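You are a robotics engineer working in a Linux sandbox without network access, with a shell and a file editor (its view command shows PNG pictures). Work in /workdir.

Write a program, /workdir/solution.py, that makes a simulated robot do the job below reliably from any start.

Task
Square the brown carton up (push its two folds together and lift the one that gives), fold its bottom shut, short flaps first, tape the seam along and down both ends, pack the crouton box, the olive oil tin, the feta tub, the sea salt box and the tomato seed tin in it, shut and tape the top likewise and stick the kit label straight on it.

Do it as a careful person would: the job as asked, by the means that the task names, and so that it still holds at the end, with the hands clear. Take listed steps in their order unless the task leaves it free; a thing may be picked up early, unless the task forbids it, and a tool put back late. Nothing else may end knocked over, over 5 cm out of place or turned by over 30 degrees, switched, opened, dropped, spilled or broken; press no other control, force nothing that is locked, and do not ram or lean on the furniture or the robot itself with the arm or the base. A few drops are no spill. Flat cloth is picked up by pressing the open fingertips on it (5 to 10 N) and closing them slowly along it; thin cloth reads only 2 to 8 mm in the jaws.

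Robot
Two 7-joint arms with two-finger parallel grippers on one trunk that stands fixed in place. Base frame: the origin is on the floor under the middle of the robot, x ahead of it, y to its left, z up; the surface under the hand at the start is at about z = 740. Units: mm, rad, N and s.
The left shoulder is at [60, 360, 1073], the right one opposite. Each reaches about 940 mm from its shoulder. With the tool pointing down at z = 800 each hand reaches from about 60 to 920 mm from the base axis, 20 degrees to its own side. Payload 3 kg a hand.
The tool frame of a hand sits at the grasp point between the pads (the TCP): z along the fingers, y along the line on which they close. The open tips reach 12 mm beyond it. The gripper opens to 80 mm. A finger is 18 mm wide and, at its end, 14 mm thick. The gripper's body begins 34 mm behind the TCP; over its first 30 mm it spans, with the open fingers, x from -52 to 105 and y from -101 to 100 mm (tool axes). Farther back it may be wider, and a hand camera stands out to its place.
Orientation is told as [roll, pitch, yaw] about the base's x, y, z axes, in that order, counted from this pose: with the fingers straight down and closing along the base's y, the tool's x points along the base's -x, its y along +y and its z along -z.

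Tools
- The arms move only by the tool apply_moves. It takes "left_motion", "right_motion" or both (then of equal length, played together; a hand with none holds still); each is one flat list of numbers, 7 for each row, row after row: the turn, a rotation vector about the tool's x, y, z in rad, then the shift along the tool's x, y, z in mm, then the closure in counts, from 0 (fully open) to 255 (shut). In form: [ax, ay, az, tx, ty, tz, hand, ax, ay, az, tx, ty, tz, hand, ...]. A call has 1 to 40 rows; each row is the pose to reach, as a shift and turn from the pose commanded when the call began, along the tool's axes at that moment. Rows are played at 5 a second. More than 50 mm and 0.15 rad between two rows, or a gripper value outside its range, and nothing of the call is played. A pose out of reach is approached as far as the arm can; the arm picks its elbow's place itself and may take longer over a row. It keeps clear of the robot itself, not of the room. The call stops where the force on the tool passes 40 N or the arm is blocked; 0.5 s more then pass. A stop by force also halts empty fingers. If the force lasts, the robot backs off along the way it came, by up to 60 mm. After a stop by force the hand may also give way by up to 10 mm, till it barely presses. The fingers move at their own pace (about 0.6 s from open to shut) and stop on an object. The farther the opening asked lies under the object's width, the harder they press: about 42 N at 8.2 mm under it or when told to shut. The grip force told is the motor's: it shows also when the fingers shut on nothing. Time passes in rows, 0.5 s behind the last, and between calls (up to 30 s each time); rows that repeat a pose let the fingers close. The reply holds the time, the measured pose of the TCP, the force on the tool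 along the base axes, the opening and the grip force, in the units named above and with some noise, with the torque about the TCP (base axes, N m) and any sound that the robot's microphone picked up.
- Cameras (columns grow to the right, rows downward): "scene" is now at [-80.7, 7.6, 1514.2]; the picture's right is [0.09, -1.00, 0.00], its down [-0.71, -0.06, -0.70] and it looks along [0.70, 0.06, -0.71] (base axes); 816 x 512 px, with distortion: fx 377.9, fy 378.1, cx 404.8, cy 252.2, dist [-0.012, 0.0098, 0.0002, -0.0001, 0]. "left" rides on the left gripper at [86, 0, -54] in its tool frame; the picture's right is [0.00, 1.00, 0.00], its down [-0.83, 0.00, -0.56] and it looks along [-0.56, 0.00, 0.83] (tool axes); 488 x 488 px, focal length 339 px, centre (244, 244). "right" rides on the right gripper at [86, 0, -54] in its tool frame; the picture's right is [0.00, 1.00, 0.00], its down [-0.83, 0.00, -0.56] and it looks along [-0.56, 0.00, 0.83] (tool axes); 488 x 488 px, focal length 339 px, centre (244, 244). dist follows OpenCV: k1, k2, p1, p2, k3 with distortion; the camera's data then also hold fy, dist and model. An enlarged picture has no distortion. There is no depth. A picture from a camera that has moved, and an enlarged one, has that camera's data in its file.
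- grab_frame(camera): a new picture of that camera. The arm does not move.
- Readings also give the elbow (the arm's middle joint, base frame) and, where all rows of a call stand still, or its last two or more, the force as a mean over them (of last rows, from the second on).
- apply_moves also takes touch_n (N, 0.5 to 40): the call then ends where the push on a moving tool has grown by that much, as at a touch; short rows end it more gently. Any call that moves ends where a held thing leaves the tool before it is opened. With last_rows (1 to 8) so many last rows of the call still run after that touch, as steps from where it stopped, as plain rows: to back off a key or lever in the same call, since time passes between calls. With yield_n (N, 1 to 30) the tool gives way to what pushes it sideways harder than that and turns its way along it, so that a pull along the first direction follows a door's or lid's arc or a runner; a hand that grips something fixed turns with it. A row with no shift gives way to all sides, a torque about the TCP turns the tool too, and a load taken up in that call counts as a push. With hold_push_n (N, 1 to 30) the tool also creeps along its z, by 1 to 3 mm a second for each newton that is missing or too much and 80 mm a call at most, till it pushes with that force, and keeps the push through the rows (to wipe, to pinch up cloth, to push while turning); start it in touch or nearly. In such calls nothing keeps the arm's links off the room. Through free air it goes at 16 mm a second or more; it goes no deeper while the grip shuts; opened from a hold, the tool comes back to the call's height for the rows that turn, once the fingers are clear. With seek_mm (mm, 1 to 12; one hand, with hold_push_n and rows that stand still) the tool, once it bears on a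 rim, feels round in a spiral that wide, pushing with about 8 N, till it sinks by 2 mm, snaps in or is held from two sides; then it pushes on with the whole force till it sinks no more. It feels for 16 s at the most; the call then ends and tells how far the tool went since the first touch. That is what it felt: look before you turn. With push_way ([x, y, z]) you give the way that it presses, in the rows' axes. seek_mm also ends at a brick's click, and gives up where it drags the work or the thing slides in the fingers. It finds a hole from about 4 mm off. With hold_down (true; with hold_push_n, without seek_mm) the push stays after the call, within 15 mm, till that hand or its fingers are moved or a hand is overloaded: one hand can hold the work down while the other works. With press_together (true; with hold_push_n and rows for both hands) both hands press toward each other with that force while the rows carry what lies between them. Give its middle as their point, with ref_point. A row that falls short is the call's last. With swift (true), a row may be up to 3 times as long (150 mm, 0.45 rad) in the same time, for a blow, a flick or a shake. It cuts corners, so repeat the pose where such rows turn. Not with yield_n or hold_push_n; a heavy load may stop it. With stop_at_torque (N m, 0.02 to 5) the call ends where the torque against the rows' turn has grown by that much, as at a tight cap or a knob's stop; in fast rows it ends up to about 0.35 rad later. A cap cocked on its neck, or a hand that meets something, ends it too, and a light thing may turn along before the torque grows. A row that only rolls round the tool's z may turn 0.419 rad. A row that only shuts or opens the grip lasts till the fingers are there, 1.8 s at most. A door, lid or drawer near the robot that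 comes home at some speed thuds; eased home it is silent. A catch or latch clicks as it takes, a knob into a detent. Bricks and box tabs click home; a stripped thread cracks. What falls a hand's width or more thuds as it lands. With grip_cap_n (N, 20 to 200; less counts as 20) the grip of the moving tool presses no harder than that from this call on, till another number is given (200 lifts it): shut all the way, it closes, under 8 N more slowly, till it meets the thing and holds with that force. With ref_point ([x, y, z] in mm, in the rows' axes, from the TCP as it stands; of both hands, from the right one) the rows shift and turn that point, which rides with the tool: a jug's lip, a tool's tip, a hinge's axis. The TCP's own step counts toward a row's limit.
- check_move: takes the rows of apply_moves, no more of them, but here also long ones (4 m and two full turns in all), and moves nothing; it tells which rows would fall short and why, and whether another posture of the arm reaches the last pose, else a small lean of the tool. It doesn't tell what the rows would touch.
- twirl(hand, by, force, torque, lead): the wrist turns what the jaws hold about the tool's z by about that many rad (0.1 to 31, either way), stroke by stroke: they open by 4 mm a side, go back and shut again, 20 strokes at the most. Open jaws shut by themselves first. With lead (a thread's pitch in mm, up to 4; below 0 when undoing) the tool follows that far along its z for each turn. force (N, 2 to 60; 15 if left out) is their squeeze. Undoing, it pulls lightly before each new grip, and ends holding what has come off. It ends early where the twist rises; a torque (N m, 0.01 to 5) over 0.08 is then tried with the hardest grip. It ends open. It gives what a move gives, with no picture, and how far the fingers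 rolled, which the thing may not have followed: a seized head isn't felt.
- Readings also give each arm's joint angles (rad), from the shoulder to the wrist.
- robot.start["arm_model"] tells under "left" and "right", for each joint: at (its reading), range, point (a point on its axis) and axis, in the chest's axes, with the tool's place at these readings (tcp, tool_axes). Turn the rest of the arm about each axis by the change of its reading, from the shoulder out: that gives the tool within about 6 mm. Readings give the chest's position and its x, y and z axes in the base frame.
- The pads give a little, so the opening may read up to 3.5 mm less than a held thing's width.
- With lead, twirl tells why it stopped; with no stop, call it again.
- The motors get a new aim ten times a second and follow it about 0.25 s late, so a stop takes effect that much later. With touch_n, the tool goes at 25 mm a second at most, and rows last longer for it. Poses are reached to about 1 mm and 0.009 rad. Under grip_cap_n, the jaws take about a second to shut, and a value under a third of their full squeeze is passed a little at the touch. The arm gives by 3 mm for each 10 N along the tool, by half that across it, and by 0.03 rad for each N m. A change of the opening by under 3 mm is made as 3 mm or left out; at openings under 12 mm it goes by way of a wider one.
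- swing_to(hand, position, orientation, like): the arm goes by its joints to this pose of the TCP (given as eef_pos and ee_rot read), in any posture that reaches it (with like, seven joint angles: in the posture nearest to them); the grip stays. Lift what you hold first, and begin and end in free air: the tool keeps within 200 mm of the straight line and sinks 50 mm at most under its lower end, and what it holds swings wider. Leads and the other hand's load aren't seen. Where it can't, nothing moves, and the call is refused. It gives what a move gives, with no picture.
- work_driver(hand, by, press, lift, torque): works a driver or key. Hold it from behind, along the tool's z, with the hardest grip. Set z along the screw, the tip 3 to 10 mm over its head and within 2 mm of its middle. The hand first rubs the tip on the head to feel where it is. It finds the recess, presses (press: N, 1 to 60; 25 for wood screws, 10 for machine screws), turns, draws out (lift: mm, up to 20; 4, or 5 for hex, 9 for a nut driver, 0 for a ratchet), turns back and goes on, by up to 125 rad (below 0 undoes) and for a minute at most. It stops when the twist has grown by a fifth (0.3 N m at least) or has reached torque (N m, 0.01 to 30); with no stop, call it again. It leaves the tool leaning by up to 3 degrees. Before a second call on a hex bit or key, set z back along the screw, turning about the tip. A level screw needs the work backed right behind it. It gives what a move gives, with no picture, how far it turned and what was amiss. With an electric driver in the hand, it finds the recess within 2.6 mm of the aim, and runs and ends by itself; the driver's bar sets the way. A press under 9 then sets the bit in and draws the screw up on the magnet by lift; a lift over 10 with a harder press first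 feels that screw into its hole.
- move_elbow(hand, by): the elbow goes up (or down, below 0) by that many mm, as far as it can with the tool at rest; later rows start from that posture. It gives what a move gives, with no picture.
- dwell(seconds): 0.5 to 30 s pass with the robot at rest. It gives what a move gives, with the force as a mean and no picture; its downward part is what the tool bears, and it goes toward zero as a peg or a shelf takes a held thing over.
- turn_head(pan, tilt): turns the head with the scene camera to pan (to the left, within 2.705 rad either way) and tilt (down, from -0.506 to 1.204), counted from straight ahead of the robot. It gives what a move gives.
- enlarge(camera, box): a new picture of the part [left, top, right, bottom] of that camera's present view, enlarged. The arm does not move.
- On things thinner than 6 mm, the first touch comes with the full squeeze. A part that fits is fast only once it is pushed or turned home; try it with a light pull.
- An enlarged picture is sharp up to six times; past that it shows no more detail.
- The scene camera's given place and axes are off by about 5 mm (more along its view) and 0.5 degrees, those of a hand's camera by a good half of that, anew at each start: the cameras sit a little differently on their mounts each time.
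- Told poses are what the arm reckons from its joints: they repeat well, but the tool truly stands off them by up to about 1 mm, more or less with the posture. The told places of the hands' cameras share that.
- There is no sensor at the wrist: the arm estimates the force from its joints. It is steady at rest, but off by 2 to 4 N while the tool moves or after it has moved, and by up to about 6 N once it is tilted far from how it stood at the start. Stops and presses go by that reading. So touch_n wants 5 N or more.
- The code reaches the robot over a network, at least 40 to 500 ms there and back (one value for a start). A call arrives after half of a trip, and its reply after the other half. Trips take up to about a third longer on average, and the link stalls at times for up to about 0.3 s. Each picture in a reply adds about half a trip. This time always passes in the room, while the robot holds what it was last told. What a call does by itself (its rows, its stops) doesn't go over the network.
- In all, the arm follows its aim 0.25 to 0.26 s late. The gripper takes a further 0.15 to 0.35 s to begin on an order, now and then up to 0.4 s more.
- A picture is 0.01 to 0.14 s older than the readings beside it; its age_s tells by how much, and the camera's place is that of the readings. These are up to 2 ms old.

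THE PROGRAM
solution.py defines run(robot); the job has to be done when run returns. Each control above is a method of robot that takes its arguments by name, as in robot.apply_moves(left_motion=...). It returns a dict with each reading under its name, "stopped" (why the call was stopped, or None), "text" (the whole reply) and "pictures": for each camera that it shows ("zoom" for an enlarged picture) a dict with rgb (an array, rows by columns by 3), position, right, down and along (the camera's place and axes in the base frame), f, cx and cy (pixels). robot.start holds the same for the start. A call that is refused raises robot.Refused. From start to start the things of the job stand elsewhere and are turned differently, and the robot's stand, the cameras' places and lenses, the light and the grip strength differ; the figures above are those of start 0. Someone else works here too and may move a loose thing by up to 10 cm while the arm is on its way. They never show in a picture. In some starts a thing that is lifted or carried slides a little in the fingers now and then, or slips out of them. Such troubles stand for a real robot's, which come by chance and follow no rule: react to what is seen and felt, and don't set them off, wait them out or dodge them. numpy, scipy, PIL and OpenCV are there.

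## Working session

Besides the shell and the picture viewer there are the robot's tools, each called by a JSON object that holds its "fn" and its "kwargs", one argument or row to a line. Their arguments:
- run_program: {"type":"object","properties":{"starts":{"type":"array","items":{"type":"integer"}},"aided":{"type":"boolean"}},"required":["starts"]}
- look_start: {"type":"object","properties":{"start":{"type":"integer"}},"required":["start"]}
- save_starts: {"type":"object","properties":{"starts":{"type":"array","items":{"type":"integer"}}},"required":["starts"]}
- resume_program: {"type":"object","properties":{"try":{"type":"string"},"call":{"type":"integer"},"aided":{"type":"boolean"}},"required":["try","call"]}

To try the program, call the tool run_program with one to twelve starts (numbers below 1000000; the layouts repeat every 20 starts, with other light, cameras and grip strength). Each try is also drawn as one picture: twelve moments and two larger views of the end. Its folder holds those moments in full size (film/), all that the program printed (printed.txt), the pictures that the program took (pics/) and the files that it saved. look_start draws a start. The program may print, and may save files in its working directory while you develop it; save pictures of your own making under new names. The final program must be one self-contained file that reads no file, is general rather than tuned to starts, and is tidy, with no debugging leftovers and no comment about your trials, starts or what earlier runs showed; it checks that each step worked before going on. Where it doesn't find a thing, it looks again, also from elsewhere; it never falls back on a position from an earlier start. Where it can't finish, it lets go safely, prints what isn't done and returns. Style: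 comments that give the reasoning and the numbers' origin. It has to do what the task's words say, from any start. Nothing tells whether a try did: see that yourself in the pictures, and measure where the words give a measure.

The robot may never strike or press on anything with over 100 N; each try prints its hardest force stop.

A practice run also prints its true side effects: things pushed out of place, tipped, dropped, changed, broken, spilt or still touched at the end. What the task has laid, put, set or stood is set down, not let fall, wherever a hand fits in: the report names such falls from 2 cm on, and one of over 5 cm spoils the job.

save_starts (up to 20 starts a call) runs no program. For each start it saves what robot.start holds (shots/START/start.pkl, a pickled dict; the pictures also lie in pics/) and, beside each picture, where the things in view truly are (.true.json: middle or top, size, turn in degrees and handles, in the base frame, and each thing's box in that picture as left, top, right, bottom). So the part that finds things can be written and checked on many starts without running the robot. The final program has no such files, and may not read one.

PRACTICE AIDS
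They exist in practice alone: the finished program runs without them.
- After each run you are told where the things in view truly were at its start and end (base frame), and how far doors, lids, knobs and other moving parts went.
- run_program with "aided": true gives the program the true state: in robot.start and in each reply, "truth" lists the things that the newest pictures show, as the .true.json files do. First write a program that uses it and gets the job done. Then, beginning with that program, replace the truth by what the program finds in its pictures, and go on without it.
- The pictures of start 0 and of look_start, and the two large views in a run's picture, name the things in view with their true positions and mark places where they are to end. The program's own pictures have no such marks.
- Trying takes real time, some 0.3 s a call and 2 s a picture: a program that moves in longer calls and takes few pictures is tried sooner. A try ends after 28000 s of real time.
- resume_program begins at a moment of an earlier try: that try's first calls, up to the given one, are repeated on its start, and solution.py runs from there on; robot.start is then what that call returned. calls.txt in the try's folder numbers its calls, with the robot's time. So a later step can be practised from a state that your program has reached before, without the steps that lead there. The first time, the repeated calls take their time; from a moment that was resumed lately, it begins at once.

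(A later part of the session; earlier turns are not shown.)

```bash
cd /workdir && ls && ls dev && wc -l dev/*.py
```

```text
dev
pics
runs
shots
solution.py
start0
sv
aik.py
aik_lib.py
e1.py
e10.py
e11.py
e12.py
e13.py
e14.py
e15.py
e16.py
e17.py
e18.py
e19.py
e2.py
e20.py
e21.py
e22.py
e23.py
e24.py
e25.py
e26.py
e27.py
e28.py
e29.py
e3.py
e30.py
e31.py
e32.py
e33.py
e34.py
e4.py
e5.py
e6.py
e7.py
e8.py
e9.py
flip.py
fold.py
kin.py
lib0.py
mont.py
pack.py
plan.py
sv.py
tape.py
vt.py
   72 dev/aik.py
   65 dev/aik_lib.py
   33 dev/e1.py
   28 dev/e10.py
   37 dev/e11.py
   58 dev/e12.py
   50 dev/e13.py
   33 dev/e14.py
   32 dev/e15.py
   25 dev/e16.py
   35 dev/e17.py
   34 dev/e18.py
    3 dev/e19.py
   31 dev/e2.py
    7 dev/e20.py
   15 dev/e21.py
   18 dev/e22.py
   10 dev/e23.py
   20 dev/e24.py
   18 dev/e25.py
   21 dev/e26.py
   24 dev/e27.py
   10 dev/e28.py
   21 dev/e29.py
   27 dev/e3.py
   10 dev/e30.py
   13 dev/e31.py
   21 dev/e32.py
   22 dev/e33.py
   22 dev/e34.py
   33 dev/e4.py
   34 dev/e5.py
   39 dev/e6.py
   33 dev/e7.py
   32 dev/e8.py
   32 dev/e9.py
   19 dev/flip.py
   62 dev/fold.py
   49 dev/kin.py
  126 dev/lib0.py
   17 dev/mont.py
   23 dev/pack.py
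   63 dev/plan.py
    5 dev/sv.py
   18 dev/tape.py
   33 dev/vt.py
 1433 total
```

```bash
cd /workdir && cat dev/lib0.py dev/aik_lib.py dev/plan.py
```

```text
import numpy as np, cv2, json, pickle
from scipy.spatial.transform import Rotation as Rot, Slerp
R0=np.diag([-1.,1,-1])
def rpy2R(r): return Rot.from_euler('xyz',r).as_matrix()@R0
def R2rpy(R): return Rot.from_matrix(R@R0).as_euler('xyz')
def Rz(a): return Rot.from_rotvec([0,0,a]).as_matrix()
def Rx(a): return Rot.from_rotvec([a,0,0]).as_matrix()
def Ry(a): return Rot.from_rotvec([0,a,0]).as_matrix()
def unit(v): v=np.asarray(v,float); return v/np.linalg.norm(v)
def frame(z,x):
    z=unit(z); x=np.asarray(x,float); x=unit(x-z*(x@z)); return np.c_[x,np.cross(z,x),z]
rad=np.radians
class B:
    def __init__(s,robot):
        s.r=robot; s.last=robot.start; s.cmd={}; s.g={}
        for h in ('left','right'):
            s.cmd[h]=s.pose(h); s.g[h]=0 if s.last[h+'_opening']>78 else 255
        s.n=0
    def pose(s,h): return np.array(s.last[h+'_eef_pos'],float), rpy2R(s.last[h+'_ee_rot'])
    def F(s,h): return np.array(s.last[h+'_ft_force'])
    def rows(s,h,poses):
        p0,Rc=s.cmd[h]; out=[]
        for p,R,g in poses:
            out+=list(Rot.from_matrix(Rc.T@R).as_rotvec())+list(Rc.T@(p-p0))+[g]
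        return [float(v) for v in out]
    def dense(s,paths,step=48,astep=0.145):
        out={h:[] for h in paths}; prev={h:s.cmd[h] for h in paths}
        for i in range(len(next(iter(paths.values())))):
            n=1; rv={}
            for h,P in paths.items():
                rv[h]=Rot.from_matrix(prev[h][1].T@P[i][1]).as_rotvec()
                n=max(n,int(np.ceil(np.linalg.norm(P[i][0]-prev[h][0])/step)),int(np.ceil(np.linalg.norm(rv[h])/astep)))
            for h,P in paths.items():
                p0,Rc=prev[h]; p,R,g=P[i]
                out[h]+=[(p0+(p-p0)*k/n,Rc@Rot.from_rotvec(rv[h]*k/n).as_matrix(),g) for k in range(1,n+1)]; prev[h]=(p,R)
        return out
    def play(s,paths,**kw):
        paths=s.dense(paths,50,0.15)
        n=len(next(iter(paths.values())))
        for i in range(0,n,40):
            a={h+'_motion':s.rows(h,P[i:i+40]) for h,P in paths.items()}
            s.last=s.r.apply_moves(**a,**kw)
            for h,P in paths.items():
                p,R,g=P[i:i+40][-1]; s.cmd[h]=(p,R); s.g[h]=g
            if s.last['stopped']:
                print('STOP',s.last['stopped'][:90])
                for h in paths: s.cmd[h]=s.pose(h)
                break
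            bad=[h for h in paths if np.linalg.norm(s.pose(h)[0]-s.cmd[h][0])>15 or Rot.from_matrix(s.pose(h)[1].T@s.cmd[h][1]).magnitude()>0.1]
            if bad:
                print('SHORT',bad,[np.round(s.last[h+'_joint angles'],2).tolist() for h in bad],[l for l in s.last['text'].split('\n') if not l.startswith(('left_','right_','chest','head','time','truth','left j','right j'))][:4])
                raise SystemExit
        return s.last
    def go(s,step=45,astep=0.14,hold=0,left=None,right=None,**kw):
        T={h:t for h,t in (('left',left),('right',right)) if t is not None}
        n=1; TT={}
        for h,t in T.items():
            p=np.array(t[0],float) if t[0] is not None else s.cmd[h][0]
            R=t[1] if len(t)>1 and t[1] is not None else s.cmd[h][1]
            g=t[2] if len(t)>2 else s.g[h]
            TT[h]=(p,R,g)
            rv=Rot.from_matrix(s.cmd[h][1].T@R).as_rotvec()
            n=max(n,int(np.ceil(np.linalg.norm(p-s.cmd[h][0])/step)),int(np.ceil(np.linalg.norm(rv)/astep)))
        paths={}
        for h,(p,R,g) in TT.items():
            p0,Rc=s.cmd[h]; rv=Rot.from_matrix(Rc.T@R).as_rotvec()
            paths[h]=[(p0+(p-p0)*k/n,Rc@Rot.from_rotvec(rv*k/n).as_matrix(),g) for k in range(1,n+1)]+[(p,R,g)]*hold
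        return s.play(paths,**kw)
    def swing(s,h,p,R,like=None):
        kw={} if like is None else dict(like=[float(v) for v in like])
        s.last=s.r.swing_to(hand=h,position=[float(v) for v in p],orientation=[float(v) for v in R2rpy(R)],**kw)
        s.cmd[h]=s.pose(h)
    def show(s,tag=''):
        L=s.last
        print(tag,'t',L['time'],*[f"{h[0]}:{' '.join('%.0f'%v for v in L[h+'_eef_pos'])} F {' '.join('%.0f'%v for v in L[h+'_ft_force'])} o{L[h+'_opening']:.0f}" for h in ('left','right')])
    def pic(s,cam,name=None):
        r=s.r.grab_frame(camera=cam); p=r['pictures'][cam]
        if name: s.save(p,name)
        return p
    def zoom(s,cam,box,name=None):
        r=s.r.enlarge(camera=cam,box=[int(v) for v in box]); p=r['pictures']['zoom']
        if name: s.save(p,name)
        return p
    def save(s,p,name):
        cv2.imwrite(name+'.png',p['rgb'][...,::-1]); pickle.dump(p,open(name+'.pkl','wb'))
def proj(c,P):
    d=np.asarray(P,float)-np.array(c['position'])
    z=d@np.array(c['along'])
    return np.stack([c['cx']+c['f']*(d@np.array(c['right']))/z,c['cy']+c['f']*(d@np.array(c['down']))/z],-1)
def boxat(c,P,w,h=None):
    u=proj(c,P); h=h or w; H,W=c['rgb'].shape[:2]
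    x=np.clip(u[0]-w/2,0,W-w); y=np.clip(u[1]-h/2,0,H-h)
    return [x,y,x+w,y+h]
CAMP=np.array([86,0,-54.]); CAMZ=unit([-0.562,0,0.827])
def campose(eye,target,downhint):
    """tool pose with camera at eye looking at target"""
    z=unit(np.array(target,float)-eye); d=np.array(downhint,float); d=unit(d-z*(d@z)); r=np.cross(d,z)
    Ct=np.c_[[0,1,0],unit([-0.827,0,-0.562]),CAMZ]
    R=np.c_[r,d,z]@Ct.T
    return np.array(eye,float)-R@CAMP,R
def truth(r,name):
    T=r['truth']
    if isinstance(T,dict): T=T.get('things',T)
    for t in T:
        if t['name']==name: return t
def angles(b,tag=''):
    T=b.get('truth') or []
    if isinstance(T,dict): T=T.get('things',T)
    out=[]
    for t in T:
        if 'now' in t:
            if abs(t['now'])>0.5: out.append(''.join(w[0] for w in t['name'].split()[2:])+f"={t['now']:.0f}")
        elif t['name']=='brown carton': out.append(f"C {' '.join('%.0f'%v for v in t['centre'])} y{t['yaw']:.0f} t{t['tilt']}")
    print('   ',tag,'; '.join(sorted(out)))
def snap(b,name,P,w=300,h=188,cam='scene'):
    if not hasattr(b,'sc'): b.sc=b.pic('scene')
    b.last_saved=b.last
    r=b.r.enlarge(camera='scene',box=[int(v) for v in boxat(b.sc,P,w,h)])
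    b.n+=1; cv2.imwrite(f's{b.n:02d}_{name}.png',r['pictures']['zoom']['rgb'][...,::-1])
    b.show(name); angles(r)
def prep(b,h,P,lift=130,back=0):
    "swing to above the first pose of P in the posture that suits the whole path"
    p,R=P[0][:2]; pre=p+[0,0,lift]-R[:,2]*back
    m,Q=best_path([(pre,R),((pre+p)/2,R)]+[x[:2] for x in P],h)
    print('prep',h,'%.2f'%m)
    b.swing(h,pre,R,Q[0])
import numpy as np
from scipy.spatial.transform import Rotation as Rot
# zero configuration in the base frame axes, shoulder at origin
LIM=np.array([[-2.86,2.86],[-1.73,1.73],[-2.86,2.86],[0.1,3.04],[-2.86,2.86],[-0.58,3.12],[-3.65,2.08]])
def rz(a):
    c,s=np.cos(a),np.sin(a); o=np.zeros(np.shape(a)+(3,3)); o[...,0,0]=c;o[...,1,1]=c;o[...,0,1]=-s;o[...,1,0]=s;o[...,2,2]=1; return o
def ry(a):
    c,s=np.cos(a),np.sin(a); o=np.zeros(np.shape(a)+(3,3)); o[...,0,0]=c;o[...,2,2]=c;o[...,0,2]=s;o[...,2,0]=-s;o[...,1,1]=1; return o
UP=np.array([82.5,0,316.]); FORE=np.array([-82.5,0,384.]); HAND=np.array([-88,0,207.1])
SH={'left':np.array([60,360,1073.]),'right':np.array([60,-360,1073.])}
S0=SH['right']; MIR={'left':np.diag([1.,-1,1]),'right':np.eye(3)}
def frames(q):
    q=np.asarray(q); R3=rz(q[...,0])@ry(q[...,1])@rz(q[...,2]); R4=R3@ry(q[...,3]); R5=R4@rz(q[...,4]); R6=R5@ry(q[...,5]); R7=R6@rz(q[...,6])
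    return R3,R4,R5,R6,R7
def fk(q,h):
    R3,R4,R5,R6,R7=frames(q); M=MIR[h]
    return M@(S0+R3@UP+R4@FORE+R6@HAND),M@R7@M
def ik(p,R,h,q7):
    """all solutions for each q7: array (4,len(q7),7), nan where none"""
    M=MIR[h]; R6=M@R@M@rz(-q7); w=M@p-S0-R6@HAND; d2=(w*w).sum(-1)
    lu,lf=np.linalg.norm(UP),np.linalg.norm(FORE)
    with np.errstate(invalid='ignore'):
        q4=np.arccos((d2-lu*lu-lf*lf)/(2*lu*lf))+np.arctan2(UP[0],UP[2])-np.arctan2(FORE[0],FORE[2])
        u=FORE+np.einsum('nji,j->ni',ry(q4),UP); v=np.einsum('nji,nj->ni',R6,w); out=[]
        for sg in (1,-1):
            mx=sg*np.sqrt(u[:,0]**2-v[:,1]**2)
            q5=np.arctan2(0,u[:,0])-np.arctan2(v[:,1],mx)
            q6=np.arctan2(mx,u[:,2])-np.arctan2(v[:,0],v[:,2])
            R3=R6@ry(-q6)@rz(-q5)@ry(-q4)
            for s2 in (1,-1):
                q2=s2*np.arccos(np.clip(R3[:,2,2],-1,1)); q1=np.arctan2(s2*R3[:,1,2],s2*R3[:,0,2]); q3=np.arctan2(s2*R3[:,2,1],-s2*R3[:,2,0])
                q=np.stack([q1,q2,q3,q4,q5,q6,q7],-1); mid=LIM.mean(1); out.append((q-mid+np.pi)%(2*np.pi)-np.pi+mid)
    return np.array(out)
def margin(q): return np.nan_to_num(np.minimum(q-LIM[:,0],LIM[:,1]-q).min(-1),nan=-9)
def spheres(q,h):
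    R3,R4,R5,R6,R7=frames(q); S=S0; E=S+R3@UP; W=E+R4@FORE; o=[]
    sd=1
    for t in (120,190,250): o.append((S+R3@np.array([0,0,t]),62))
    for t in (-55,55): o.append((E+R3@np.array([0,t,0]),58))
    for t in (290,230): o.append((W+R5@np.array([0,0,-t]),60))
    for y,t,r in ((35,170,52),(80,120,42),(80,70,42),(40,0,54),(76,0,54)): o.append((W+R5@np.array([0,sd*y,-t]),r))
    o.append((W,50))
    for t in (-30,3,35,70): o.append((W+R6@np.array([-88,0,t]),48))
    return np.stack([a for a,r in o],-2)@MIR[h],np.array([r for a,r in o])
Q7=np.arange(-3.6,2.08,0.04)
def cands(p,R,h,extra=None):
    q=ik(p,R,h,Q7).reshape(-1,7); m=margin(q); k=m>0; q,m=q[k],m[k]
    if len(q):
        C,r=spheres(q,h)
        clr=np.minimum((C[...,2]-r-800).min(-1),(np.hypot(C[...,0]+110,C[...,1])-r-90).min(-1))
        clr=np.minimum(clr,(np.hypot(*(C[:,10:,:2]-SH[h][:2]).transpose(2,0,1))-r[10:]-70+np.maximum(0,C[:,10:,2]-1130)).min(-1))
        if extra: clr=np.minimum(clr,extra(C,r))
        m=np.minimum(m,clr/100)
    return q,m
def best_path(P,h,jump=0.45,extra=None):
    q,m=cands(*P[0],h,extra); hist=[(q,None)]
    for p,R in P[1:]:
        q2,m2=cands(p,R,h,extra)
        if not len(q) or not len(q2): return -1,None
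        D=np.abs(q2[:,None]-q[None]).max(-1); S=np.where(D<jump,m[None]-D*1e-3,-2); j=S.argmax(1)
        m=np.minimum(m2,S.max(1))+m2*1e-3; q=q2; hist.append((q,j))
    i=m.argmax(); Q=[]
    for q,j in hist[::-1]:
        Q.append(q[i]); i=j[i] if j is not None else 0
    return m.max(),np.array(Q[::-1])
HANDS=np.array([[0,0,-5,22],[0,40,-15,25],[0,-40,-15,25],[0,72,-70,45],[0,-72,-70,45],[0,0,-70,50],[89,0,-63,28]],float)
def balls(q,h,load=None):
    C,r=spheres(q,h); R3,R4,R5,R6,R7=frames(q); M=MIR[h]
    p=(S0+R3@UP+R4@FORE+R6@HAND)@M; R=M@R7@M
    S=HANDS if load is None else np.r_[HANDS,load]
    H=p[...,None,:]+np.einsum('...ij,kj->...ki',R,S[:,:3])
    return np.concatenate([C,H],-2),np.r_[r,S[:,3]]
def clearance(q,h,boxes,other,load=None):
    C,r=balls(q,h,load); x,y,z=C[...,0],C[...,1],C[...,2]
    d=np.minimum(z-r-800+np.where(np.arange(len(r))>=17,45,0),np.hypot(x+110,y)-r-90).min(-1)
    far=slice(10,None)
    d=np.minimum(d,(np.hypot(x[...,far]-SH[h][0],y[...,far]-SH[h][1])-r[far]-75+np.maximum(0,z[...,far]-1130)).min(-1))
    d=np.minimum(d,(np.linalg.norm(C[...,17:,None,:]-C[...,None,:7,:],axis=-1)-r[17:,None]-r[None,:7]).min((-1,-2)))
    for c,Q,half in boxes:
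        e=np.abs((C-c)@Q)-half
        d=np.minimum(d,(np.linalg.norm(np.maximum(e,0),axis=-1)+np.minimum(e.max(-1),0)-r).min(-1))
    Co,ro=other
    d=np.minimum(d,(np.linalg.norm(C[...,:,None,:]-Co,axis=-1)-r[:,None]-ro).min((-1,-2)))
    return d
def route(q0,q1,clear,need=30,seed=0):
    rng=np.random.default_rng(seed)
    c0,c1=clear(q0[None])[0],clear(q1[None])[0]
    def free(a,b):
        n=int(np.abs(b-a).max()/0.05)+2; Q=np.linspace(a,b,n)
        lim=np.minimum(need,np.minimum(c0-3+40*np.abs(Q-q0).max(1),c1-3+40*np.abs(Q-q1).max(1)))
        return (clear(Q)>=lim).all()
    if free(q0,q1): return [q0,q1]
    T=[([q0],[-1]),([q1],[-1])]
    for it in range(3000):
        A,Bt=T[it%2],T[1-it%2]
        s=np.clip(q0+(q1-q0)*rng.random()+rng.normal(0,0.9,7),LIM[:,0]+0.1,LIM[:,1]-0.1)
        i=np.linalg.norm(np.array(A[0])-s,axis=1).argmin(); a=A[0][i]; s=a+(s-a)*min(1,0.8/np.linalg.norm(s-a))
        if not free(a,s): continue
        A[0].append(s); A[1].append(i)
        j=np.linalg.norm(np.array(Bt[0])-s,axis=1).argmin()
        if free(s,Bt[0][j]):
            def up(t,i):
                o=[]
                while i>=0: o.append(t[0][i]); i=t[1][i]
                return o
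            P=up(A,len(A[0])-1)[::-1]+up(Bt,j)
            if it%2: P=P[::-1]
            out=[P[0]]; i=0
            while i<len(P)-1:
                i=next(j for j in range(len(P)-1,i,-1) if j==i+1 or free(P[i],P[j])); out.append(P[i])
            return out
def jq(b,h): return np.array(b.last[h+'_joint angles'])
def jmove(b,h,q1,boxes,load=None,end=None,oload=None):
    o='left' if h=='right' else 'right'; oth=balls(jq(b,o),o,oload)
    P=np.array(route(jq(b,h),q1,lambda Q:clearance(Q,h,boxes,oth,load)))
    S=np.r_[0,np.cumsum(np.abs(np.diff(P,axis=0)).max(1))]
    at=lambda s:np.array([np.interp(s,S,P[:,j]) for j in range(7)])
    s=0; t0=b.last['time']; log=[]
    while s<S[-1]-1e-6:
        nxt=S[S>s+1e-6][0]; step=(nxt-s)/np.ceil((nxt-s)/0.9)
        for f in (1,0.6,1.4,0.3,0):
            s1=min(nxt,s+step*(f or 0.5)); q=at(s1)
            p,R=end if (end and s1>S[-1]-1e-6) else fk(q,h)
            if f==0: b.go(**{h:(p,R)}); log.append('rows'); break
            try: b.swing(h,p,R,q); log.append('%.1f:%.2f'%(s1,np.abs(jq(b,h)-q).max())); break
            except b.r.Refused as e: log.append('X%.1f'%s1)
        s=s1
    print('jmove',h,len(P),'t %.1f'%(b.last['time']-t0),*log)
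```

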